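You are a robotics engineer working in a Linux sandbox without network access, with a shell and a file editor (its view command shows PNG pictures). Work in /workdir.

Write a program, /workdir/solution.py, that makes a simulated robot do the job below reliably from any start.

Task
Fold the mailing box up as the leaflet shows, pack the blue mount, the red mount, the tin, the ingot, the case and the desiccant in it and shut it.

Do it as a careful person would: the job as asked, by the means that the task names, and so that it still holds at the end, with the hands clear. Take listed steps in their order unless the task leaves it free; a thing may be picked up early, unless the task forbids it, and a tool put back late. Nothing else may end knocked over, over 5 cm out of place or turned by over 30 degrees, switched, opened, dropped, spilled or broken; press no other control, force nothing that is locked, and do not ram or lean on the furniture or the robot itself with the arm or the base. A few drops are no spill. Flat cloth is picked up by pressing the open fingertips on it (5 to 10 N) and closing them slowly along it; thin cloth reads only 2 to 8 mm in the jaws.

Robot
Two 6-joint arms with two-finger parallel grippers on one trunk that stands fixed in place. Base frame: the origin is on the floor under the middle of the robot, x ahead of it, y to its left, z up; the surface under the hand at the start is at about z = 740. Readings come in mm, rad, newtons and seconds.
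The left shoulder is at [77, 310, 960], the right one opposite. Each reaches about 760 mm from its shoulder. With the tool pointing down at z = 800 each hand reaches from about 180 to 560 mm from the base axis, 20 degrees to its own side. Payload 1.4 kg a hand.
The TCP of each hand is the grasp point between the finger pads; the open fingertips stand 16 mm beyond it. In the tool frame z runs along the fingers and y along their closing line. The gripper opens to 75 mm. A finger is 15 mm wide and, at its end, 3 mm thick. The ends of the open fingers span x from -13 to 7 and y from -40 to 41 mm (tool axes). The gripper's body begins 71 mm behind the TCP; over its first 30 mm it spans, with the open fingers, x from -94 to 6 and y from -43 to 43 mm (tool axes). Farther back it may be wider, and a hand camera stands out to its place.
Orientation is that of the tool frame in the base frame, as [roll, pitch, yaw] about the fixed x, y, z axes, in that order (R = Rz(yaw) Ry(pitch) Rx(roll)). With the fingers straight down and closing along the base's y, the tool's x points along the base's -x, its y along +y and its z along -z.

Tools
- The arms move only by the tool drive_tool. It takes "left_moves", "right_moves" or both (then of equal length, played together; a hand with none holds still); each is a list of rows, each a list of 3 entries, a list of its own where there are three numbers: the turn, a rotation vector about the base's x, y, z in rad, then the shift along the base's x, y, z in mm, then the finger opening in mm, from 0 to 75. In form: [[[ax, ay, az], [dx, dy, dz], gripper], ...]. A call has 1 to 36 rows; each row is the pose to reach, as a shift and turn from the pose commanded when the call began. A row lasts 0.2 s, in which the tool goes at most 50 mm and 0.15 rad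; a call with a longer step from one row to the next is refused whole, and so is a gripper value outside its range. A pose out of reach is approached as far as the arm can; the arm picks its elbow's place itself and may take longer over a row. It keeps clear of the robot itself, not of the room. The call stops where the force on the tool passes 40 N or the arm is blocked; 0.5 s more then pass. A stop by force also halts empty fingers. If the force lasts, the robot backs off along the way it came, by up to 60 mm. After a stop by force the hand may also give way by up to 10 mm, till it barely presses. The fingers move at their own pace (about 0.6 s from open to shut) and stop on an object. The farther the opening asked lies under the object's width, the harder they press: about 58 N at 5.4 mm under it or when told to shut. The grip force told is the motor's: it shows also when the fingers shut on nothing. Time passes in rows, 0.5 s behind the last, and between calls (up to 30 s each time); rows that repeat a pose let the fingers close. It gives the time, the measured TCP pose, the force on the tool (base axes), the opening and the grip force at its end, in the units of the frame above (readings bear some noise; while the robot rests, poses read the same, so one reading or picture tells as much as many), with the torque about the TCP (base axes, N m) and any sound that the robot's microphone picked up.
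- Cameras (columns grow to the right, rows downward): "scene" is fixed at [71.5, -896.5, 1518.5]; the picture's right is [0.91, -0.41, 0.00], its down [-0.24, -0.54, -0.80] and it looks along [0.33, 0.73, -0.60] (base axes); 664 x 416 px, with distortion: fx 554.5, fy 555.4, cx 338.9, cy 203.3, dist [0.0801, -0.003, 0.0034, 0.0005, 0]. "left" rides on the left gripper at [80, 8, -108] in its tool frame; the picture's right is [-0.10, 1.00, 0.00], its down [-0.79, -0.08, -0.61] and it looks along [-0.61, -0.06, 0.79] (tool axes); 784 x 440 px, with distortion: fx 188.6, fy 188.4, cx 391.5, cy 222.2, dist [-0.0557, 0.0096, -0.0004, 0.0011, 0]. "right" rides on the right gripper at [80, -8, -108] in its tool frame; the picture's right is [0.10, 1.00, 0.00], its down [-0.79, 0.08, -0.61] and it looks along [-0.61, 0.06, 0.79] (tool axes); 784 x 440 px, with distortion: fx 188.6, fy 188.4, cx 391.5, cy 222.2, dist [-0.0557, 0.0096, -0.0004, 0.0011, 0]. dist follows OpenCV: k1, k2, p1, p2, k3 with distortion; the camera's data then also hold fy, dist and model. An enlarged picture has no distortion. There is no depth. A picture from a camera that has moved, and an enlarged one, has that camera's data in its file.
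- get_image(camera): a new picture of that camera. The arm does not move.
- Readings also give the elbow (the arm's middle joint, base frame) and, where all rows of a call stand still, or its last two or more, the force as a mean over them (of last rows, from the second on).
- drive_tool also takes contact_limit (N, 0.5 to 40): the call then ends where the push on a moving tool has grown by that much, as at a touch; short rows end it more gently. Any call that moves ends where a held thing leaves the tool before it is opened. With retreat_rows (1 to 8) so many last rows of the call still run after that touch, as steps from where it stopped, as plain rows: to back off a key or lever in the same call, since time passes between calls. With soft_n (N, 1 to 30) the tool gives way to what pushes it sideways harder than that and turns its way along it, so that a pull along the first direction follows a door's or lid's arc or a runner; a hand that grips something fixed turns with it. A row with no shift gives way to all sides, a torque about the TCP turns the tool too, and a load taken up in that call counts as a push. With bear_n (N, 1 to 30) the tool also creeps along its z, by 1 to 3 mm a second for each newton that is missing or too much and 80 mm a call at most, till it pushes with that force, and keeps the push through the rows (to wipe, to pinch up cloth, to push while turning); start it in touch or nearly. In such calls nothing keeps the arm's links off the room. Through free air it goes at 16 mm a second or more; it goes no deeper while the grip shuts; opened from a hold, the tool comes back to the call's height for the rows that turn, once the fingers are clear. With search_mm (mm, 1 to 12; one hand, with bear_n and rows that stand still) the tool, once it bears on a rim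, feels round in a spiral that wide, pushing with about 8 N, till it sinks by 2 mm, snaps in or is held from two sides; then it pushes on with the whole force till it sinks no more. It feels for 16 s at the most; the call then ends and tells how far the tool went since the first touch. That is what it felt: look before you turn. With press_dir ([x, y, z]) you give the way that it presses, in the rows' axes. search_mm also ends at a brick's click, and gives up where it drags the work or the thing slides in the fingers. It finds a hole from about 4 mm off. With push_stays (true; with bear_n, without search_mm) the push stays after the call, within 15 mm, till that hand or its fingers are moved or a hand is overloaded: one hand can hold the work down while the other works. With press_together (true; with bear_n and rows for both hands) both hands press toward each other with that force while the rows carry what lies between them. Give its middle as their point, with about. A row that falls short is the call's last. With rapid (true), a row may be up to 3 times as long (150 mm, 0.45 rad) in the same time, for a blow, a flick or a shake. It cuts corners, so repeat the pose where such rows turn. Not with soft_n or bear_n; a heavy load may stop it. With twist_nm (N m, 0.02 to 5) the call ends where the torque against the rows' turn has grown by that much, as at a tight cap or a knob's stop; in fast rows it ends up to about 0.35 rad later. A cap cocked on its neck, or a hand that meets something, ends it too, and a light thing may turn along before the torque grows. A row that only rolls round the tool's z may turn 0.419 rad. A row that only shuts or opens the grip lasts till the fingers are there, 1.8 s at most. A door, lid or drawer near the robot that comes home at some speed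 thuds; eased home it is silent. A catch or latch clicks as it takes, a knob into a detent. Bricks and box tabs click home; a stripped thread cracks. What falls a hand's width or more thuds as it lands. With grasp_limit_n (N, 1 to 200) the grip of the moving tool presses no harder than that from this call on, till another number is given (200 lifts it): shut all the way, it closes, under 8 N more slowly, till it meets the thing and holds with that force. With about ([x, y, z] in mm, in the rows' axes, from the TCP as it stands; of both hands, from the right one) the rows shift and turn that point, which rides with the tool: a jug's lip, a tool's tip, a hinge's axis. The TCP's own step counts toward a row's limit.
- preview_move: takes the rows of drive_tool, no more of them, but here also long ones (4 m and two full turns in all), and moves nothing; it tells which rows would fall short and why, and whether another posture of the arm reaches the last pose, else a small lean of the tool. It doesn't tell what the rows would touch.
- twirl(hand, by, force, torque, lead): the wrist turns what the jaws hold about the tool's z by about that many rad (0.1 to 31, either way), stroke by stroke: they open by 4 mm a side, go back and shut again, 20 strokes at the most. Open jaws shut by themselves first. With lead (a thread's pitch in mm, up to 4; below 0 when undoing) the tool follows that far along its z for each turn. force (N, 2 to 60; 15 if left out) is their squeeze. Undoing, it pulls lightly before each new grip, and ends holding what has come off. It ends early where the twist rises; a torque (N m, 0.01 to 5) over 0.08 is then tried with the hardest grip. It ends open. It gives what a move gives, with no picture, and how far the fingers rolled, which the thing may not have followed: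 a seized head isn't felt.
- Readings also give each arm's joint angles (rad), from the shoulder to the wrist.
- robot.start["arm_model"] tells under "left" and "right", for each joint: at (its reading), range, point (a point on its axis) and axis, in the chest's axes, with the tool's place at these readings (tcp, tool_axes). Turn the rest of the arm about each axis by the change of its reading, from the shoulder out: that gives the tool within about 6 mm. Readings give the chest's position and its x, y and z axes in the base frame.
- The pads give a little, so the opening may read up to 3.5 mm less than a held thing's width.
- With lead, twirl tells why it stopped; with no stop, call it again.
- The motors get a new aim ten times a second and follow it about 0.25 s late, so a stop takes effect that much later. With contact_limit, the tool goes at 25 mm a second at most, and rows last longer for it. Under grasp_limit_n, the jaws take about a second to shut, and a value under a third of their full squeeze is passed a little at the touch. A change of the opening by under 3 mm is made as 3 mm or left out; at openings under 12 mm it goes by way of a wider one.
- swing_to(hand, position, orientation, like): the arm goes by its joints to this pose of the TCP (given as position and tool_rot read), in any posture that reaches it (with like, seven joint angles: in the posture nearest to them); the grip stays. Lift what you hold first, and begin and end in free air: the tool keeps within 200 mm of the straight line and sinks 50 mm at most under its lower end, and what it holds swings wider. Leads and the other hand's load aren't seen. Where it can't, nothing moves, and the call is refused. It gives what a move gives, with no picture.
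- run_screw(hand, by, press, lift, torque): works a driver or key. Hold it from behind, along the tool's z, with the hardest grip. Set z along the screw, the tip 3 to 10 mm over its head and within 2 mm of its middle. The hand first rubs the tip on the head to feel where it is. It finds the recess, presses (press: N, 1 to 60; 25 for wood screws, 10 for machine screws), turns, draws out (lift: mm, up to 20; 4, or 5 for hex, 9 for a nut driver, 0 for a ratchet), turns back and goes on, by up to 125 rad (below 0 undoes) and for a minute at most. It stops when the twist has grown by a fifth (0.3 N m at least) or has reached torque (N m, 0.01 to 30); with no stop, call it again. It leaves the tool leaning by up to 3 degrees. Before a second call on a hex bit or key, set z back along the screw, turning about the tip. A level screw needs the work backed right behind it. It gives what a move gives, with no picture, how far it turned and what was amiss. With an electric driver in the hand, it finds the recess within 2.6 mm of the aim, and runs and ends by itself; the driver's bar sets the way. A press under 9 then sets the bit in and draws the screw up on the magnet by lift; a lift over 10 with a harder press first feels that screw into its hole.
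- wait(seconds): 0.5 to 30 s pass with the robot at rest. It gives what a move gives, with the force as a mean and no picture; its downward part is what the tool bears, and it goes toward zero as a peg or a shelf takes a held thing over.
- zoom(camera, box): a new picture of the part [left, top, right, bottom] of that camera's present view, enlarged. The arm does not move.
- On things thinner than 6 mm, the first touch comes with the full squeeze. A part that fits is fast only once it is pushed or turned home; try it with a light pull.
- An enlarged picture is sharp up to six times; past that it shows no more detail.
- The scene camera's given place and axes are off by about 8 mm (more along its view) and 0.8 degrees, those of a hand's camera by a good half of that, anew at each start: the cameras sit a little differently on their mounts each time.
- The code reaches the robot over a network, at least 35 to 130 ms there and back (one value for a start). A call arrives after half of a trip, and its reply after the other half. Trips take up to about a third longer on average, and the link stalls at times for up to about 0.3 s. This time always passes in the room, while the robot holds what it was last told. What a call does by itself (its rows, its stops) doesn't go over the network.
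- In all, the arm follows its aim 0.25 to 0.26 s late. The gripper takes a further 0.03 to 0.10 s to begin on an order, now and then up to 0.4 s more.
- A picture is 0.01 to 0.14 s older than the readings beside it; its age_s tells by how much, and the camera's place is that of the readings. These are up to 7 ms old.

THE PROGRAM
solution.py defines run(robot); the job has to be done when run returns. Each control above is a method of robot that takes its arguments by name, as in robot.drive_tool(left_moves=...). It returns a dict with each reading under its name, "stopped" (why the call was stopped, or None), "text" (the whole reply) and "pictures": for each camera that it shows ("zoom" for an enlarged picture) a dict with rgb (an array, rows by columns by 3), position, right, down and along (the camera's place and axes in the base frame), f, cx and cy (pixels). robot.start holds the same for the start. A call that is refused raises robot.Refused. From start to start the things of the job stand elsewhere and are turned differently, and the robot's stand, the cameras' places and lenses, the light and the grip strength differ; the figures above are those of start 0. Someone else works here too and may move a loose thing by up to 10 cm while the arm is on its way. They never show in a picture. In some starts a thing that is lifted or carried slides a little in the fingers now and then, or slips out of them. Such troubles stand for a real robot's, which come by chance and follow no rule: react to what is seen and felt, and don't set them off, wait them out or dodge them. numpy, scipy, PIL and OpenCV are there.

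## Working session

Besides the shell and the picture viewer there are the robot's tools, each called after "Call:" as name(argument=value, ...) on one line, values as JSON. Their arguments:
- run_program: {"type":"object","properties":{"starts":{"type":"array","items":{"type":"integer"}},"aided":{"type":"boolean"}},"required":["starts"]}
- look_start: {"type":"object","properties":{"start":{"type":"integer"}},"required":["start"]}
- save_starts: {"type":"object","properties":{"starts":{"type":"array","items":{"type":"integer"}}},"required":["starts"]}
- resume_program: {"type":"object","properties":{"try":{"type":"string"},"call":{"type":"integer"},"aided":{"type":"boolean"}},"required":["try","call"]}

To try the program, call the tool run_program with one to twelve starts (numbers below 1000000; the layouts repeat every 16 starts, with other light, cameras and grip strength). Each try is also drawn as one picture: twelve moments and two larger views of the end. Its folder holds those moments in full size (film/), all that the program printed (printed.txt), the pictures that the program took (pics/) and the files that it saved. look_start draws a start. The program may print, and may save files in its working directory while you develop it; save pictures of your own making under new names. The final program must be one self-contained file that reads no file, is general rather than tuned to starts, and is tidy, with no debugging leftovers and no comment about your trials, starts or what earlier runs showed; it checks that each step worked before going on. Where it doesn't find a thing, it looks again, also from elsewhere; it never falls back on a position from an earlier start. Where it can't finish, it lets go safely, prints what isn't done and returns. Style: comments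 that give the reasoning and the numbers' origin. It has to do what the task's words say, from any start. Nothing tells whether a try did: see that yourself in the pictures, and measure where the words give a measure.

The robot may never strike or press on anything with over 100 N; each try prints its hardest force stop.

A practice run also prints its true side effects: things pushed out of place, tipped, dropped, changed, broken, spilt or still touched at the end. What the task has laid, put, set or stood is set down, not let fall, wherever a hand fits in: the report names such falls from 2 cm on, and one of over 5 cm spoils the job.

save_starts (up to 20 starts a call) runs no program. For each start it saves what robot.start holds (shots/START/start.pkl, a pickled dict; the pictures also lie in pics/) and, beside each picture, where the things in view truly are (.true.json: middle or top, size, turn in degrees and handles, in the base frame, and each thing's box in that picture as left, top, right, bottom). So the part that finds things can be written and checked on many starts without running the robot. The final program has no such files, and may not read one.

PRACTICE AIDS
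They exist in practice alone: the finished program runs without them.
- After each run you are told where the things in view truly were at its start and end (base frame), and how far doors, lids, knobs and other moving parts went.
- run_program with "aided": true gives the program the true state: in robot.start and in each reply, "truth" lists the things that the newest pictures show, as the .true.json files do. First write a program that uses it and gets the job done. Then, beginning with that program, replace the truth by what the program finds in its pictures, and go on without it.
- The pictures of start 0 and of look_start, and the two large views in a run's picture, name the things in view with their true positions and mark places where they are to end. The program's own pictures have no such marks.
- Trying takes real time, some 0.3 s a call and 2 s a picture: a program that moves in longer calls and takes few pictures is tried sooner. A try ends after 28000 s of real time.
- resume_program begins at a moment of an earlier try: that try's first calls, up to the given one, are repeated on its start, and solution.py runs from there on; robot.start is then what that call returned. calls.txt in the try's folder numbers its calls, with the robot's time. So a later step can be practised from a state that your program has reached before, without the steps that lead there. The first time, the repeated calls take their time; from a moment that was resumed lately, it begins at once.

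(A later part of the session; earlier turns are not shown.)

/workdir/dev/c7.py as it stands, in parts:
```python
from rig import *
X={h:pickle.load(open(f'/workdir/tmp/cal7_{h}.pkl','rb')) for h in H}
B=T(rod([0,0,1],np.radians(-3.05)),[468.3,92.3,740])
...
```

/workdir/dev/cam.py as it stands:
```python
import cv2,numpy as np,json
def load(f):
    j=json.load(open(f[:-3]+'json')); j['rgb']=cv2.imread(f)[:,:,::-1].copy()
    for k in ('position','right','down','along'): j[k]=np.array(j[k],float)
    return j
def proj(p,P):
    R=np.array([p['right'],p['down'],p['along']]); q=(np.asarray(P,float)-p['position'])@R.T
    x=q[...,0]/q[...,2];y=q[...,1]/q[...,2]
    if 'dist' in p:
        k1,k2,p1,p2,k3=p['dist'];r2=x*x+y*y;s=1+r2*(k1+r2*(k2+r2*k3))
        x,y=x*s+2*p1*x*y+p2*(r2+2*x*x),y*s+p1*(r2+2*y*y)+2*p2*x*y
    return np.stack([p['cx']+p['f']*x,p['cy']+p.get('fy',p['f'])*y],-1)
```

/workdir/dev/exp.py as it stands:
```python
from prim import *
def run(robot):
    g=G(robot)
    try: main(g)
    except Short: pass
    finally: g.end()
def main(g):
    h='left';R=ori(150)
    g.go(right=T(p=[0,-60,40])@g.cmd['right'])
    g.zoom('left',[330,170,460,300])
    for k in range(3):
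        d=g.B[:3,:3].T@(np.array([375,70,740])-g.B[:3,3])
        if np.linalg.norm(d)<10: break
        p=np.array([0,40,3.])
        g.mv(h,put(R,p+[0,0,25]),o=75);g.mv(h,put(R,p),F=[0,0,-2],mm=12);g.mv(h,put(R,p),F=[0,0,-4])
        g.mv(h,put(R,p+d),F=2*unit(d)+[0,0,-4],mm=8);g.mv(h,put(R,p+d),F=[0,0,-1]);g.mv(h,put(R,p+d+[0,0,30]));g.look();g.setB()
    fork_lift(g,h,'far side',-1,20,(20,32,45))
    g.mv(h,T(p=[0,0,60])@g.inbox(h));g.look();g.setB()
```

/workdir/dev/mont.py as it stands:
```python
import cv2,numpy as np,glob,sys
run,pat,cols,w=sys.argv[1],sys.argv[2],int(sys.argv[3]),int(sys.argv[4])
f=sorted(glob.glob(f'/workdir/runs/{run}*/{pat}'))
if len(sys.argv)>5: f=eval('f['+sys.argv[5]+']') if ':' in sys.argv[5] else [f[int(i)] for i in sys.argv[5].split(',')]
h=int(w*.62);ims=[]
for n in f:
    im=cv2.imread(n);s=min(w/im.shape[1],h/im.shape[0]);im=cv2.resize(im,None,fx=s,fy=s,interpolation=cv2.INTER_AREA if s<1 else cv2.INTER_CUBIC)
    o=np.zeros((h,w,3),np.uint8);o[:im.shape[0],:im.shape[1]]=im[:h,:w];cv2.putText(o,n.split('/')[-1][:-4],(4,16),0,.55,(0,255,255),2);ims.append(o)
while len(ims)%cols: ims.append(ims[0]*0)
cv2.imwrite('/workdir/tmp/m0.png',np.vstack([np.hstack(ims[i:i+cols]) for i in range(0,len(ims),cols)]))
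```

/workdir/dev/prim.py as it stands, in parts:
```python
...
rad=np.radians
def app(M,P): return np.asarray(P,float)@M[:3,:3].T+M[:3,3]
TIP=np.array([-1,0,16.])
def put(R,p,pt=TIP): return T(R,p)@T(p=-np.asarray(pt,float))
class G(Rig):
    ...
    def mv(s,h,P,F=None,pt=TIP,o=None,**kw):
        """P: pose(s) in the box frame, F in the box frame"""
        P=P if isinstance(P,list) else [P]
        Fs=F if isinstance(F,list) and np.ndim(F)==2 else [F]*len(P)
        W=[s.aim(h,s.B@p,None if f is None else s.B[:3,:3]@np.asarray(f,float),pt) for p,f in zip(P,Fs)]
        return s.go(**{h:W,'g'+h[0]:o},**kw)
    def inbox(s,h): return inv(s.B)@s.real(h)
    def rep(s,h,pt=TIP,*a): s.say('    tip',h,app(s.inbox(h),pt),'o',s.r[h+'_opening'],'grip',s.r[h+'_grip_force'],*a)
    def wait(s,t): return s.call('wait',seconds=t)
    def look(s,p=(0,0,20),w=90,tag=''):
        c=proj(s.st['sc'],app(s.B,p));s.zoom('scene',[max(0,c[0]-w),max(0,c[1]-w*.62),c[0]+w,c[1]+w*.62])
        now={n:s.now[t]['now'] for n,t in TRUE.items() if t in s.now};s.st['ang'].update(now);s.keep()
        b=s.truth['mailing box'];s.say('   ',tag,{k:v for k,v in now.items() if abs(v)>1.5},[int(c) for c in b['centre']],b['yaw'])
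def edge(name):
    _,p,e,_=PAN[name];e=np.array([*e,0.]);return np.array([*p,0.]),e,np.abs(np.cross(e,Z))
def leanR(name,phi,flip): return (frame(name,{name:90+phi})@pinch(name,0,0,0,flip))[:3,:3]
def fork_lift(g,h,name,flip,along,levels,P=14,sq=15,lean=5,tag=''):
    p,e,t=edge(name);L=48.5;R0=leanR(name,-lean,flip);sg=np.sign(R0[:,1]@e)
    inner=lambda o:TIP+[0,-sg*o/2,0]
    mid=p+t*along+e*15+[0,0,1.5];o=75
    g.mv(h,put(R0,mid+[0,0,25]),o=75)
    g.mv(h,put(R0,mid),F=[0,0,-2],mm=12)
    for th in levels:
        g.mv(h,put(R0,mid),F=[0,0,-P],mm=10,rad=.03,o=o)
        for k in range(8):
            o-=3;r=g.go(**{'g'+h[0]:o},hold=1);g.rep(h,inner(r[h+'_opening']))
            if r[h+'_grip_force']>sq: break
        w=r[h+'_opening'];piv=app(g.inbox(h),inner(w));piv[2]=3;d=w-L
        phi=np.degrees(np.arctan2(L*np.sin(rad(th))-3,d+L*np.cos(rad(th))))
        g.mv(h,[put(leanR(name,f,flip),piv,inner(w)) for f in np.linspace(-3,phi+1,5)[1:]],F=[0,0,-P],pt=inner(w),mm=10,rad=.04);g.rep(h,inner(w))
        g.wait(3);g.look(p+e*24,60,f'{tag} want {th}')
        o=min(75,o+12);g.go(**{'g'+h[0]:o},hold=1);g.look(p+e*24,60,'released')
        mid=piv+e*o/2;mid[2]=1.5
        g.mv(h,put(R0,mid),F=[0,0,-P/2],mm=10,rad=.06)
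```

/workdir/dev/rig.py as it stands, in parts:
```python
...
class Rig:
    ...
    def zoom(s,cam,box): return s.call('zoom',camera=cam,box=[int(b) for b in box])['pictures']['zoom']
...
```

```bash
cd /workdir; cat runs/024*/log.txt | grep -v '] go' | cut -c1-200; python3 dev/mont.py 024 'pics/*zoom.png' 4 400 :12
```

```text
[9]      {} [416, 81, 741] -5.0
[16]      {} [395, 75, 741] -6.0
[23]      {} [385, 73, 741] -6.0
[23] UNREACH left [111.5  20.   26.5] 7 [ 30.1  82.9  14.4  88.   87.4 -66.5]
[27]     tip left [81.6 16.6  4.2] o 71.6 grip 0.0
[28]     tip left [82.8 18.   4.1] o 68.2 grip 0.1
[29]     tip left [84.8 18.3  3.5] o 64.9 grip 0.0
[30]     tip left [87.2 18.5  3.2] o 61.7 grip 0.0
[31]     tip left [87.2 18.   3.2] o 61.7 grip 0.0
[32]     tip left [93.3 17.3  2.3] o 56.4 grip 0.1
[33]     tip left [95.9 16.   2.5] o 53.4 grip 0.0
[34]     tip left [96.6 16.   2.5] o 50.8 grip 3.3
[35]     tip left [102.3  12.5  10.8] o 50.0 grip 0.1
[37]      want 20 {} [386, 73, 741] -6.0
[39]     released {} [386, 73, 741] -6.0
[39] UNREACH left [128.1  16.    1.5] 16 [ 29.9  89.3   7.1  88.   87.5 -66.8]
[40] SHORT 
left hand out of reach, approached as far as the arm can: row 5 (row 5: the arm can't take that pose from this posture; short by 9.0 mm and 0.052 rad)
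right_position: [318.1, -345.8, 993.2]
right_tool_rot: [3.138, 0.009, 3.139]
right_contact_force: 
```

View /workdir/tmp/m0.png

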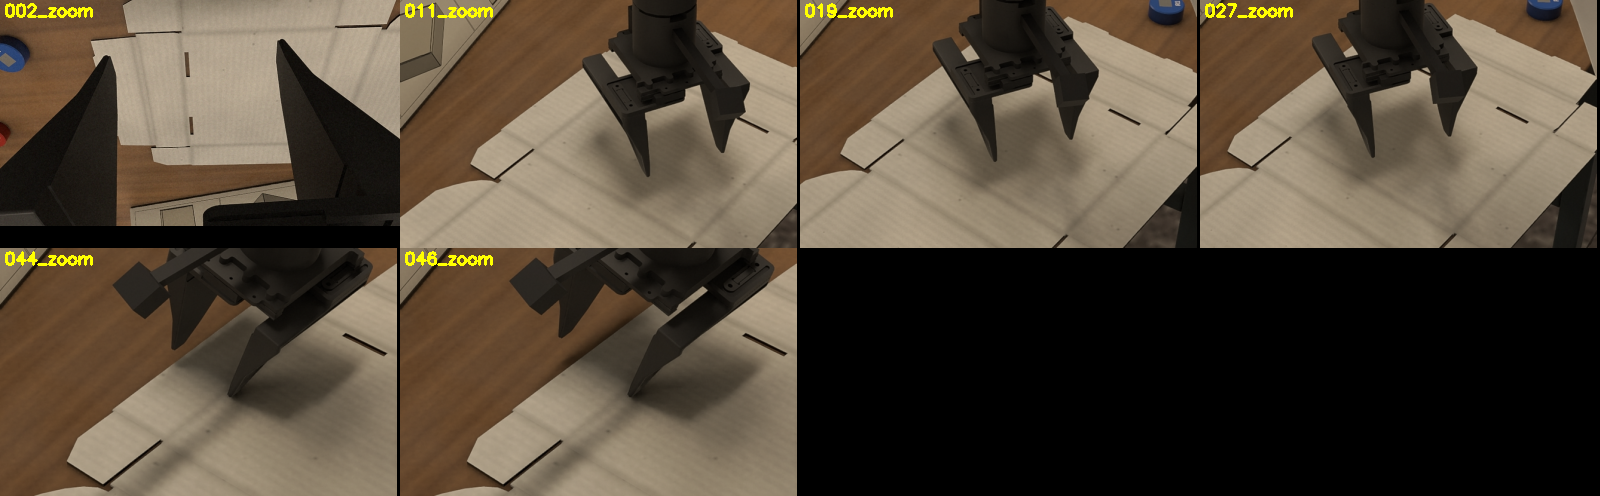

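```bash
cd /workdir; python3 - <<'E'
import pickle,numpy as np
np.set_printoptions(precision=2,suppress=True)
for h in('left','right'): print(pickle.load(open(f'tmp/cal7_{h}.pkl','rb')))
print(np.degrees(1/80),np.degrees(1/10))
s=open('dev/prim.py').read()
a=s.index('def fork_lift')
s=s[:a]+'''def fork_lift(g,h,name,flip,along,levels,P=16,sq=14,lean=4,tag=''):
    p,e,t=edge(name);L=48.5;R0=leanR(name,-lean,flip);sg=np.sign(R0[:,1]@e)
    inner=lambda o:TIP+[0,-sg*o/2,0]
    piv=p+t*along-e*22+[0,0,3];o=75
    g.mv(h,put(R0,piv+[0,0,25],inner(o)),o=75)
    g.mv(h,put(R0,piv,inner(o)),F=[0,0,-2],pt=inner(o),mm=12)
    for th in levels:
        g.mv(h,put(R0,piv,inner(o)),F=[0,0,-P],pt=inner(o),mm=10,rad=.03,o=o);g.rep(h,inner(o))
        for k in range(8):
            o-=3;r=g.mv(h,put(R0,piv,inner(o)),F=[0,0,-P],pt=inner(o),o=o,hold=1);w=r[h+'_opening'];g.rep(h,inner(w),app(g.inbox(h),inner(-w)))
            if r[h+'_grip_force']>sq: break
        d=w-L
        phi=np.degrees(np.arctan2(L*np.sin(rad(th))-3,d+L*np.cos(rad(th))))
        g.mv(h,[put(leanR(name,f,flip),piv,inner(w)) for f in np.linspace(-3,phi+1,5)[1:]],F=[0,0,-P],pt=inner(w),mm=10,rad=.04);g.rep(h,inner(w))
        g.wait(3);g.look(p+e*24,60,f'{tag} want {th}')
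        o=min(75,o+12);g.mv(h,put(leanR(name,phi+1,flip),piv,inner(o)),F=[0,0,-P],pt=inner(o),o=o,hold=1);g.look(p+e*24,60,'released')
'''
open('dev/prim.py','w').write(s)
s=open('dev/exp.py').read()
s=s.replace("[375,70,740]","[365,190,740]").replace("    g.zoom('left',[330,170,460,300])\n","").replace("        p=np.array([0,40,3.])","        p=np.array([0,40,3.]);d*=1.5")
open('dev/exp.py','w').write(s)
E
```

```text
[-0.68 -0.86  1.14 -2.72 -0.23  0.27 -0.52  0.22  0.19 -0.37 -0.57 -0.02
  0.1  -0.02  0.61  0.77  0.16 -1.33 -0.5  10.78  3.58 -2.91]
[-1.44  0.71 -0.05  0.33 -1.82  2.11 -0.11  0.01 -0.12  2.46 -2.59  2.72
 -0.06  0.14  0.36  0.02 -0.53 -0.3   0.13  3.9  -2.79 -4.2 ]
0.7161972439135291 5.729577951308233
```

Call:
run_program(starts=[7], aided=true)

```text
start 7: the program ran to its end; ended at 80 s after 58 calls; force stops 0; side effects: none; picture: runs/025_start7/film.png
truly, at the start (base frame, mm): mailing box middle [468.0, 92.0, 741.0], turned -3.0 degrees; blue mount middle [373.0, -186.0, 749.0], turned -61.0 degrees; mailing box inside top [468.0, 94.0, 743.0], turned -3.0 degrees; red mount middle [502.0, -272.0, 749.0], turned -158.0 degrees; tin middle [481.0, -377.0, 750.0], turned 49.0 degrees; ingot middle [696.0, -197.0, 748.0], turned -62.0 degrees; case middle [607.0, -236.0, 749.0], turned 175.0 degrees; desiccant middle [401.0, -302.0, 751.0], turned 25.0 degrees; mailing box left front ear middle [342.0, -14.0, 741.0], turned to -0.0 degrees (shut 90.0, open 0.0); mailing box left side middle [348.0, 99.0, 741.0], turned to 0.0 degrees (shut 90.0, open 0.0); mailing box left back ear middle [354.0, 209.0, 741.0], turned to 0.0 degrees (shut 90.0, open 0.0); mailing box front wall middle [463.0, -18.0, 741.0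], turned to -0.0 degrees (shut 90.0, open 0.0); mailing box wall top middle [461.0, -45.0, 741.0], turned to -0.0 degrees (shut 90.0, open 0.0); mailing box inner wall middle [460.0, -72.0, 741.0], turned to 0.0 degrees (shut 90.0, open 0.0); mailing box back wall middle [474.0, 203.0, 741.0], turned to -0.0 degrees (shut 90.0, open 0.0); mailing box left lid wing middle [369.0, 317.0, 741.0], turned to 0.0 degrees (shut 90.0, open 0.0)
truly, at the end (base frame, mm): mailing box middle [346.0, 191.0, 741.0], turned -5.0 degrees; blue mount middle [373.0, -186.0, 749.0], turned -61.0 degrees; mailing box inside top [346.0, 193.0, 743.0], turned -5.0 degrees; red mount middle [502.0, -272.0, 749.0], turned -158.0 degrees; tin middle [481.0, -377.0, 750.0], turned 49.0 degrees; ingot middle [696.0, -197.0, 748.0], turned -62.0 degrees; case middle [607.0, -236.0, 749.0], turned 175.0 degrees; desiccant middle [401.0, -302.0, 751.0], turned 25.0 degrees; mailing box right side middle [462.0, 182.0, 755.0], turned to 35.2 degrees (shut 90.0, open 0.0); mailing box right back ear middle [470.0, 292.0, 755.0], turned to 0.3 degrees (shut 90.0, open 0.0); mailing box right front ear middle [453.0, 70.0, 755.0], turned to -0.1 degrees (shut 90.0, open 0.0); mailing box back wall middle [355.0, 302.0, 742.0], turned to 0.0 degrees (shut 90.0, open 0.0); mailing box front wall middle [337.0, 81.0, 742.0], turned to 0.2 degrees (shut 90.0, open 0.0); mailing box wall top middle [335.0, 54.0, 742.0], turned to -0.0 degrees (shut 90.0, open 0.0); mailing box right lid wing middle [473.0, 401.0, 742.0], turned to 0.1 degrees (shut 90.0, open 0.0); mailing box inner wall middle [333.0, 27.0, 742.0], turned to -0.0 degrees (shut 90.0, open 0.0)
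truly, parts that move: mailing box left front ear turns from 90 (shut) to 0 (open) degrees: -0 at the start, -0 to -0 on the way, 0 at the end; mailing box left side turns from 90 (shut) to 0 (open) degrees: 0 at the start, 0 to 0.1 on the way, 0.1 at the end; mailing box left back ear turns from 90 (shut) to 0 (open) degrees: 0 at the start, 0 to 0.1 on the way, 0.1 at the end; mailing box front wall turns from 90 (shut) to 0 (open) degrees: -0 at the start, -0 to 0.5 on the way, 0.2 at the end; mailing box wall top turns from 90 (shut) to 0 (open) degrees: -0 at the start, -0 to -0 on the way, -0 at the end; mailing box inner wall turns from 90 (shut) to 0 (open) degrees: 0 at the start, 0 to 0 on the way, -0 at the end; mailing box back wall turns from 90 (shut) to 0 (open) degrees: -0 at the start, -0 to 0.2 on the way, 0 at the end; mailing box left lid wing turns from 90 (shut) to 0 (open) degrees: 0 at the start, 0 to 0.1 on the way, 0.1 at the end
```

```bash
cd /workdir; cat runs/025*/log.txt | grep -v '] go' | cut -c1-200; python3 dev/mont.py 025 'pics/*zoom.png' 4 400 -8:
```

```text
[8]      {} [385, 181, 741] -3.0
[15]      {} [370, 187, 741] -3.0
[18]     tip left [77.  19.5  4.7] o 74.3 grip 0.0
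[19]     tip left [77.  19.5  4.4] o 74.5 grip 0.0 [151.4  20.4   0.6]
[20]     tip left [82.2 19.6  2.9] o 69.0 grip 0.1 [151.2  20.2   0.3]
[21]     tip left [83.3 19.3  2.8] o 66.0 grip 0.3 [149.2  19.9   0.6]
[22]     tip left [83.5 18.8  3.2] o 63.2 grip 0.1 [146.7  19.4   0.9]
[23]     tip left [83.9 19.1  2.9] o 61.4 grip 5.9 [145.3  19.5   0.8]
[24]     tip left [85.8 18.9  3.1] o 58.7 grip 7.2 [144.5  19.3   1.7]
[25]     tip left [88.4 18.8  3. ] o 55.1 grip 7.6 [143.5  19.    2.2]
[26]     tip left [89.9 18.5  3.1] o 52.9 grip 9.9 [142.8  18.7   2.6]
[27]     tip left [86.8 19.   3.8] o 51.9 grip 4.6
[29]      want 20 {'far side': 24.2} [369, 187, 741] -4.0
[31]     released {'far side': 8.1} [369, 187, 741] -4.0
[32]     tip left [89.5 20.1  2.9] o 62.7 grip 0.0
[33]     tip left [89.9 19.2  2.9] o 59.8 grip 0.0 [149.7  18.8   2.3]
[34]     tip left [90.  19.3  2.9] o 56.8 grip 0.1 [146.8  19.    2.2]
[35]     tip left [90.1 19.2  3. ] o 53.7 grip 0.0 [143.8  18.9   2.2]
[36]     tip left [89.9 19.1  2.8] o 52.5 grip 8.9 [142.4  18.7   2.2]
[37]     tip left [91.5 18.5  3.1] o 50.3 grip 9.7 [141.8  18.1   2.9]
[38]     tip left [93.8 18.1  3.1] o 46.8 grip 7.9 [140.6  17.7   3.3]
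[39]     tip left [95.7 17.9  3.4] o 44.4 grip 14.2 [140.1  17.4   4. ]
[40]     tip left [84.7 18.7  2.7] o 43.7 grip 10.4
[42]      want 32 {'far side': 45.0} [364, 186, 741] -4.0
[44]     released {'far side': 21.1} [364, 186, 741] -4.0
[45]     tip left [91.5 18.6  3.2] o 53.6 grip 0.1
[46]     tip left [92.1 18.5  3.2] o 50.7 grip 0.0 [142.8  17.9   2.7]
[47]     tip left [92.2 18.   3.3] o 47.6 grip 0.1 [139.8  17.3   3.1]
[48]     tip left [92.6 17.6  3.3] o 44.5 grip 0.0 [137.1  16.9   3.1]
[49]     tip left [92.7 17.2  3.4] o 43.5 grip 11.3 [136.2  16.5   3.1]
[50]     tip left [94.1 16.7  4.4] o 41.1 grip 13.6 [135.2  16.1   4.4]
[51]     tip left [96.1 16.4  5.3] o 38.8 grip 16.7 [134.9  15.9   5.7]
[52]     tip left [93.5 18.2 19.1] o 35.5 grip 0.0
[54]      want 45 {'far side': 35.3} [364, 185, 741] -3.0
[56]     released {'far side': 35.3} [363, 186, 741] -3.0
[58]      {'far side': 35.2} [346, 191, 741] -5.0
```

View /workdir/tmp/m0.png

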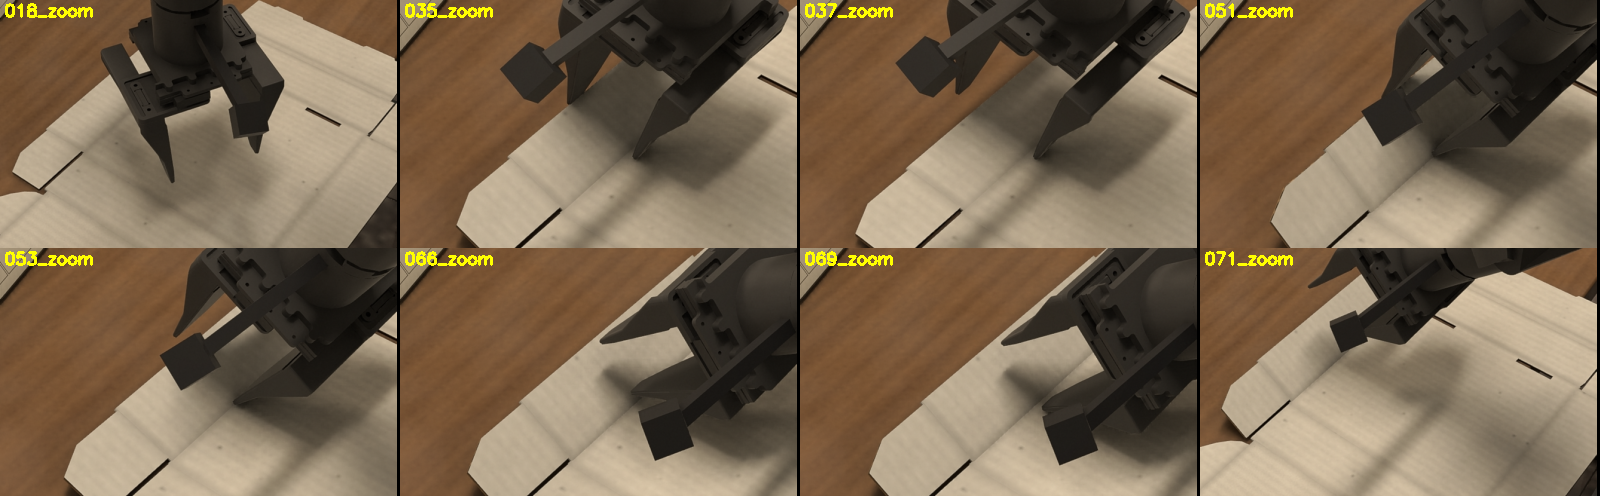

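```bash
cd /workdir && ls && ls dev runs && cat dev/kin.py dev/rig.py
```

```text
dev
pics
runs
shots
solution.py
start0
tmp
dev:
__pycache__
box.py
c7.py
cam.py
exp.py
flat.py
kin.py
mont.py
plan.py
prim.py
rig.py

runs:
002_start15
003_start15
004_start15
005_start7
006_start7
007_start7
008_start7
009_start7
010_start7
011_start7
012_start7
013_start7
014_start7
015_start7
016_start7
017_start7
018_start7
019_start7
020_start7
021_start7
022_start7
023_start7
024_start7
025_start7
import numpy as np
from scipy.spatial.transform import Rotation as Rot
def rv(v): return Rot.from_rotvec(v).as_matrix()
def tov(R): return Rot.from_matrix(R).as_rotvec()
def unit(v): v=np.asarray(v,float); return v/np.linalg.norm(v)
def rod(a,t):
    K=np.array([[0,-a[2],a[1]],[a[2],0,-a[0]],[-a[1],a[0],0]]); return np.eye(3)+np.sin(t)*K+(1-np.cos(t))*K@K
def T(R=np.eye(3),p=(0,0,0)):
    M=np.eye(4);M[:3,:3]=R;M[:3,3]=p;return M
def inv(M): return T(M[:3,:3].T,-M[:3,:3].T@M[:3,3])
J=[0,1,3,4,5,6]
class Kin:
    def __init__(s,m,chest=(0,0,960)):
        s.q0=np.array(m['at'])[J];s.lim=np.array(m['range'])[J]
        s.p=np.array(m['point'])[J]+chest;s.a=np.array([unit(m['axis'][j]) for j in J])
        s.T0=T(Rot.from_matrix(np.array(m['tool_axes']).T).as_matrix(),np.array(m['tcp'])+chest)
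    def fk(s,q,full=False):
        M=np.eye(4);P=[];A=[]
        for i in range(6):
            P.append(M[:3,:3]@s.p[i]+M[:3,3]);A.append(M[:3,:3]@s.a[i])
            R=rod(s.a[i],q[i]-s.q0[i]);M=M@T(R,s.p[i]-R@s.p[i])
        M=M@s.T0
        return (M,np.array(P),np.array(A)) if full else M
    def ik(s,G,q=None,n=40):
        q=(s.q0 if q is None else q).copy()
        for _ in range(n):
            M,P,A=s.fk(q,True)
            e=np.r_[G[:3,3]-M[:3,3],200*tov(G[:3,:3]@M[:3,:3].T)]
            if np.linalg.norm(e)<.1: break
            Jm=np.vstack([np.cross(A,M[:3,3]-P).T,200*A.T])
            d=np.linalg.solve(Jm.T@Jm+100*np.eye(6),Jm.T@e);d*=min(1,.4/np.abs(d).max())
            q=np.clip(q+d,s.lim[:,0],s.lim[:,1])
        return q,np.linalg.norm(e)
def tool(z,x):
    z=unit(z);x=np.asarray(x,float);x=unit(x-z*(x@z));return np.column_stack([x,np.cross(z,x),z])
import numpy as np, pickle, os, glob
from kin import *
np.set_printoptions(precision=1,suppress=True,linewidth=200)
H=('left','right')
def pose(r,h): return T(Rot.from_euler('xyz',r[h+'_tool_rot']).as_matrix(),r[h+'_position'])
def lerp(A,B,t): return T(rv(t*tov(B[:3,:3]@A[:3,:3].T))@A[:3,:3],A[:3,3]+t*(B[:3,3]-A[:3,3]))
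def nrows(A,B,mm,rad): return max(1,int(np.ceil(max(np.linalg.norm(B[:3,3]-A[:3,3])/mm,np.linalg.norm(tov(B[:3,:3]@A[:3,:3].T))/rad))))
class Short(Exception): pass
class Rig:
    strict=True
    def __init__(s,robot,frm=None):
        s.robot=robot;s.r=robot.start;s.n=0;s.log=open('log.txt','w');s.hist=[];s.st={};s.states={}
        if frm:
            d=pickle.load(open(glob.glob(f'/workdir/runs/{frm[0]}*/states.pkl')[0],'rb'))
            s.n=frm[1];s.cmd,s.grip,s.kin,s.r,s.st=pickle.loads(d[s.n]);s.states={k:v for k,v in d.items() if k<=s.n}
        else:
            s.cmd={h:pose(s.r,h) for h in H};s.grip={h:75. for h in H}
            s.kin={h:Kin(s.r['arm_model'][h]) for h in H}
        s.truth={t['name'].replace('mailing box ',''):t for t in robot.start.get('truth',[])}
    def say(s,*a): print(f'[{s.n}]',*a,file=s.log,flush=True)
    def call(s,name,**k):
        r=getattr(s.robot,name)(**k);s.n+=1
        if 'left_position' in r: s.r={a:b for a,b in r.items() if a!='pictures'}
        s.now={t['name'].replace('mailing box ',''):t for t in r.get('truth',[])};s.truth.update(s.now)
        s.hist.append((s.n,name,k,{a:b for a,b in r.items() if a!='pictures'},{h:s.cmd[h].copy() for h in H},s.r))
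        s.keep()
        return r
    def keep(s): s.states[s.n]=pickle.dumps((s.cmd,s.grip,s.kin,s.r,s.st))
    def end(s):
        s.keep();pickle.dump(s.states,open('states.pkl','wb'));pickle.dump(s.hist,open('hist.pkl','wb'))
    def at(s,h): return pose(s.r,h)
    def q(s,h): return np.array(s.r[h+'_joint angles'])[J]
    def go(s,left=None,right=None,gl=None,gr=None,mm=40,rad=.13,hold=0,**kw):
        """left/right: pose or list of way poses (played together)"""
        W={h:(w if isinstance(w,list) else [w]) for h,w in zip(H,(left,right)) if w is not None}
        for h,g in zip(H,(gl,gr)):
            if g is not None:
                s.grip[h]=g;W.setdefault(h,[s.cmd[h]])
        m=max(map(len,W.values()));rows={h:[] for h in W};cur={h:s.cmd[h] for h in W}
        for i in range(m):
            nx={h:W[h][min(i,len(W[h])-1)] for h in W};n=max(nrows(cur[h],nx[h],mm,rad) for h in W)
            for h in W: rows[h]+=[lerp(cur[h],nx[h],(j+1)/n) for j in range(n)]
            cur=nx
        for h in W: rows[h]+=[cur[h]]*hold
        N=len(next(iter(rows.values())))
        for i in range(0,N,36):
            k={h+'_moves':[[tov(P[:3,:3]@s.cmd[h][:3,:3].T).tolist(),(P[:3,3]-s.cmd[h][:3,3]).tolist(),float(s.grip[h])] for P in rows[h][i:i+36]] for h in W}
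            for h in W: s.cmd[h]=rows[h][i:i+36][-1]
            r=s.call('drive_tool',**k,**kw)
            if r['stopped'] or 'bear_n' in kw or 'soft_n' in kw:
                for h in W: s.cmd[h]=s.at(h)
                s.keep()
            if 'hand out of reach' in r['text']:
                for h in W: s.cmd[h]=s.at(h)
                s.keep();s.say('SHORT',r['text'][r['text'].find('hand out of')-6:][:250])
                if s.strict: raise Short()
            extra=[l for l in r['text'].split('\n') if not any(l.startswith(p) for p in ('t:','left_','right_','chest','left joints','right joints'))]
            s.say('go',*[f"{h[0]} at{s.at(h)[:3,3]} err{s.at(h)[:3,3]-s.cmd[h][:3,3]} {np.degrees(tov(s.at(h)[:3,:3]@s.cmd[h][:3,:3].T))} F{r[h+'_contact_force']} o{r[h+'_opening']}" for h in W],r['stopped'] or '',*[e[:160].replace('hand out of reach, approached as far as the arm can','SHORT') for e in extra])
            if r['stopped']: break
        return r
    def zoom(s,cam,box): return s.call('zoom',camera=cam,box=[int(b) for b in box])['pictures']['zoom']
    def pic(s,cam): return s.call('get_image',camera=cam)['pictures'][cam]
    def angles(s): return {n:t['now'] for n,t in s.now.items() if 'now' in t}
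```

```bash
cd /workdir && cat dev/box.py dev/c7.py dev/prim.py dev/exp.py
```

```text
from kin import *
Z=np.array([0,0,1.])
def _m(P,su=1,sv=1): return [(su*u,sv*v) for u,v in P]
def _sym(P): return P+_m(P,-1)[::-1]
PAN={'base':(None,None,None,_sym([(96.5,-86.6),(96.5,86.6)]))}
for n,su in (('near',-1),('far',1)):
    PAN[n+' side']=('base',(su*96.5,0),(su,0),_m([(96.5,-83.3),(145,-83.3),(145,83.3),(96.5,83.3)],su))
    for m,sv in (('front',-1),('back',1)):
        PAN[f'{n} {m} ear']=(n+' side',(su*121,sv*83.3),(0,sv),_m([(99.5,83.3),(143,83.3),(143,119),(134,140),(99.5,140)],su,sv))
PAN['front wall']=('base',(0,-86.6),(0,-1),_sym([(97.5,-86.6),(97.5,-134.7)]))
PAN['wall top']=('front wall',(0,-134.7),(0,-1),_sym([(93,-134.7),(93,-141.3)]))
PAN['inner wall']=('wall top',(0,-141.3),(0,-1),_sym([(93,-141.3),(90.5,-184),(70,-184),(69,-187),(37,-187),(36,-184)]))
PAN['back wall']=('base',(0,86.6),(0,1),_sym([(97.5,86.6),(97.5,134.3)]))
PAN['lid']=('back wall',(0,134.3),(0,1),_sym([(92.5,134.3),(92.5,297.6)]))
for n,su in (('near',-1),('far',1)):
    PAN[n+' wing']=('lid',(su*92.5,215),(su,0),_m([(92.5,139),(95,139),(104.5,146),(121,164),(133,184),(133,275),(92.5,290)],su))
PAN['flap']=('lid',(0,297.6),(0,1),_sym([(87.5,297.6),(76,337)]))
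TRUE={n:n.replace('near','left').replace('far','right').replace('wing','lid wing').replace('flap','lid flap') for n in PAN if n!='base'}
def frame(name,ang):
    par,p,e,_=PAN[name]
    if par is None: return np.eye(4)
    R=rod(np.cross([*e,0],Z),np.radians(ang.get(name,0)));p=np.array([*p,1.5])
    return frame(par,ang)@T(R,p-R@p)
def pinch(name,along,out,slant,flip):
    """tool pose (flat coordinates) with the tip `out` from the hinge, `along` it; slant about the panel's normal"""
    _,p,e,_=PAN[name];e=np.array([*e,0.]);t=np.abs(np.cross(e,Z))
    d=-(e*np.cos(np.radians(slant))+t*np.sin(np.radians(slant)))
    return T(tool(d,flip*np.cross(Z,d)),np.array([*p,1.5])+t*along+e*out)@T(p=[1,0,-16])
from rig import *
X={h:pickle.load(open(f'/workdir/tmp/cal7_{h}.pkl','rb')) for h in H}
B=T(rod([0,0,1],np.radians(-3.05)),[468.3,92.3,740])
TIP=T(p=[-1,0,16])
def true(g,h,M,q=None):
    k=g.kin[h];x=X[h]
    if q is None: q,e=k.ik(M,g.q(h))
    M0,P,A=k.fk(q,True)
    ms=[(1.5,(P[1]+P[2])/2,2),(1.0,(P[2]+P[3])/2,3),(.4,P[4],4),(.9,(M@[-44,0,-100,1])[:3],6)]
    tau=np.array([sum(m*9.81e-3*np.cross(c-P[i],[0,0,-1])@A[i] for m,c,n in ms if i<n) for i in range(6)])
    dq=np.radians(x[:6])+np.radians(np.r_[0,x[12:16],0])*tau
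    return T(rv(np.radians(x[16:19])),x[19:22])@k.fk(q+dq)@inv(M0)@M
KP=np.array([80,80,80,10,10,10.])
def jac(k,q,pt):
    M,P,A=k.fk(q,True);return np.cross(A,(M@np.r_[pt,1])[:3]-P).T/1000
def cmd(g,h,p,R,pt=(-1,0,16),F=None):
    G=B@T(R,p)@T(p=-np.array(pt,float));M=G
    for _ in range(3): M=M@inv(true(g,h,M))@G
    q,e=g.kin[h].ik(M,g.q(h))
    if e>1: g.say('UNREACH',h,p,e,q)
    if F is not None:
        k=g.kin[h];M=k.fk(q+jac(k,q,pt).T@(B[:3,:3]@F)/KP)@inv(k.fk(q))@M
    return M
def force(g,h,pt=(-1,0,16)):
    k=g.kin[h];Jv=jac(k,g.q(h),pt);d=((g.cmd[h]-g.at(h))@np.r_[pt,1])[:3]/1000
    return B[:3,:3].T@np.linalg.solve(Jv@np.diag(1/KP)@Jv.T,d)
def rep(g,h,pt=(-1,0,16)): g.say('    tip',tip(g,h,pt),'F',force(g,h,pt))
def tip(g,h,pt=(-1,0,16),B=B): return (inv(B)@true(g,h,g.at(h),g.q(h))@np.r_[pt,1])[:3]
def ori(az,lean=0,lean_az=0):
    """tool x points to azimuth az; the hand's body leans by lean toward lean_az (box frame, degrees)"""
    a=np.radians(az);l=np.radians(lean_az)
    return rod([-np.sin(l),np.cos(l),0],np.radians(lean))@tool([0,0,-1],[np.cos(a),np.sin(a),0])
def look(g,p,w=90):
    from cam import proj
    c=proj(g.st['sc'],(B@np.r_[p,1])[:3]);g.zoom('scene',[max(0,c[0]-w),max(0,c[1]-w*.62),c[0]+w,c[1]+w*.62]);g.say('   ',{k:v for k,v in g.angles().items() if abs(v)>.5},g.truth['mailing box']['centre'],g.truth['mailing box']['yaw'])
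from rig import *
from box import *
from c7 import true,KP,jac,ori
from cam import proj
rad=np.radians
def app(M,P): return np.asarray(P,float)@M[:3,:3].T+M[:3,3]
TIP=np.array([-1,0,16.])
def put(R,p,pt=TIP): return T(R,p)@T(p=-np.asarray(pt,float))
class G(Rig):
    def __init__(s,robot,frm=None):
        super().__init__(robot,frm)
        if not frm:
            s.st['sc']={k:v for k,v in robot.start['pictures']['scene'].items() if k!='rgb'};s.st['ang']={};s.setB()
    @property
    def B(s): return s.st['B']
    def setB(s):
        t=s.truth['mailing box'];s.st['B']=T(rod([0,0,1],rad(t['yaw'])),[*t['centre'][:2],740]);s.keep()
    def real(s,h): return true(s,h,s.at(h),s.q(h))
    def aim(s,h,Gw,F=None,pt=TIP,q=None):
        k=s.kin[h];M=Gw;q=s.q(h) if q is None else q
        for _ in range(3):
            q,e=k.ik(M,q);M=M@inv(true(s,h,M,q))@Gw
        if e>1: s.say('UNREACH',h,app(inv(s.B)@Gw,TIP),round(e),np.degrees(q))
        if F is not None: M=k.fk(q+jac(k,q,pt).T@F/KP)@inv(k.fk(q))@M
        return M
    def mv(s,h,P,F=None,pt=TIP,o=None,**kw):
        """P: pose(s) in the box frame, F in the box frame"""
        P=P if isinstance(P,list) else [P]
        Fs=F if isinstance(F,list) and np.ndim(F)==2 else [F]*len(P)
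        W=[s.aim(h,s.B@p,None if f is None else s.B[:3,:3]@np.asarray(f,float),pt) for p,f in zip(P,Fs)]
        return s.go(**{h:W,'g'+h[0]:o},**kw)
    def inbox(s,h): return inv(s.B)@s.real(h)
    def rep(s,h,pt=TIP,*a): s.say('    tip',h,app(s.inbox(h),pt),'o',s.r[h+'_opening'],'grip',s.r[h+'_grip_force'],*a)
    def wait(s,t): return s.call('wait',seconds=t)
    def look(s,p=(0,0,20),w=90,tag=''):
        c=proj(s.st['sc'],app(s.B,p));s.zoom('scene',[max(0,c[0]-w),max(0,c[1]-w*.62),c[0]+w,c[1]+w*.62])
        now={n:s.now[t]['now'] for n,t in TRUE.items() if t in s.now};s.st['ang'].update(now);s.keep()
        b=s.truth['mailing box'];s.say('   ',tag,{k:v for k,v in now.items() if abs(v)>1.5},[int(c) for c in b['centre']],b['yaw'])
def edge(name):
    _,p,e,_=PAN[name];e=np.array([*e,0.]);return np.array([*p,0.]),e,np.abs(np.cross(e,Z))
def leanR(name,phi,flip): return (frame(name,{name:90+phi})@pinch(name,0,0,0,flip))[:3,:3]
def fork_lift(g,h,name,flip,along,levels,P=16,sq=14,lean=4,tag=''):
    p,e,t=edge(name);L=48.5;R0=leanR(name,-lean,flip);sg=np.sign(R0[:,1]@e)
    inner=lambda o:TIP+[0,-sg*o/2,0]
    piv=p+t*along-e*22+[0,0,3];o=75
    g.mv(h,put(R0,piv+[0,0,25],inner(o)),o=75)
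    g.mv(h,put(R0,piv,inner(o)),F=[0,0,-2],pt=inner(o),mm=12)
    for th in levels:
        g.mv(h,put(R0,piv,inner(o)),F=[0,0,-P],pt=inner(o),mm=10,rad=.03,o=o);g.rep(h,inner(o))
        for k in range(8):
            o-=3;r=g.mv(h,put(R0,piv,inner(o)),F=[0,0,-P],pt=inner(o),o=o,hold=1);w=r[h+'_opening'];g.rep(h,inner(w),app(g.inbox(h),inner(-w)))
            if r[h+'_grip_force']>sq: break
        d=w-L
        phi=np.degrees(np.arctan2(L*np.sin(rad(th))-3,d+L*np.cos(rad(th))))
        g.mv(h,[put(leanR(name,f,flip),piv,inner(w)) for f in np.linspace(-3,phi+1,5)[1:]],F=[0,0,-P],pt=inner(w),mm=10,rad=.04);g.rep(h,inner(w))
        g.wait(3);g.look(p+e*24,60,f'{tag} want {th}')
        o=min(75,o+12);g.mv(h,put(leanR(name,phi+1,flip),piv,inner(o)),F=[0,0,-P],pt=inner(o),o=o,hold=1);g.look(p+e*24,60,'released')
from prim import *
def run(robot):
    g=G(robot)
    try: main(g)
    except Short: pass
    finally: g.end()
def main(g):
    h='left';R=ori(150)
    g.go(right=T(p=[0,-60,40])@g.cmd['right'])
    for k in range(3):
        d=g.B[:3,:3].T@(np.array([365,190,740])-g.B[:3,3])
        if np.linalg.norm(d)<10: break
        p=np.array([0,40,3.]);d*=1.5
        g.mv(h,put(R,p+[0,0,25]),o=75);g.mv(h,put(R,p),F=[0,0,-2],mm=12);g.mv(h,put(R,p),F=[0,0,-4])
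        g.mv(h,put(R,p+d),F=2*unit(d)+[0,0,-4],mm=8);g.mv(h,put(R,p+d),F=[0,0,-1]);g.mv(h,put(R,p+d+[0,0,30]));g.look();g.setB()
    fork_lift(g,h,'far side',-1,20,(20,32,45))
    g.mv(h,T(p=[0,0,60])@g.inbox(h));g.look();g.setB()
```

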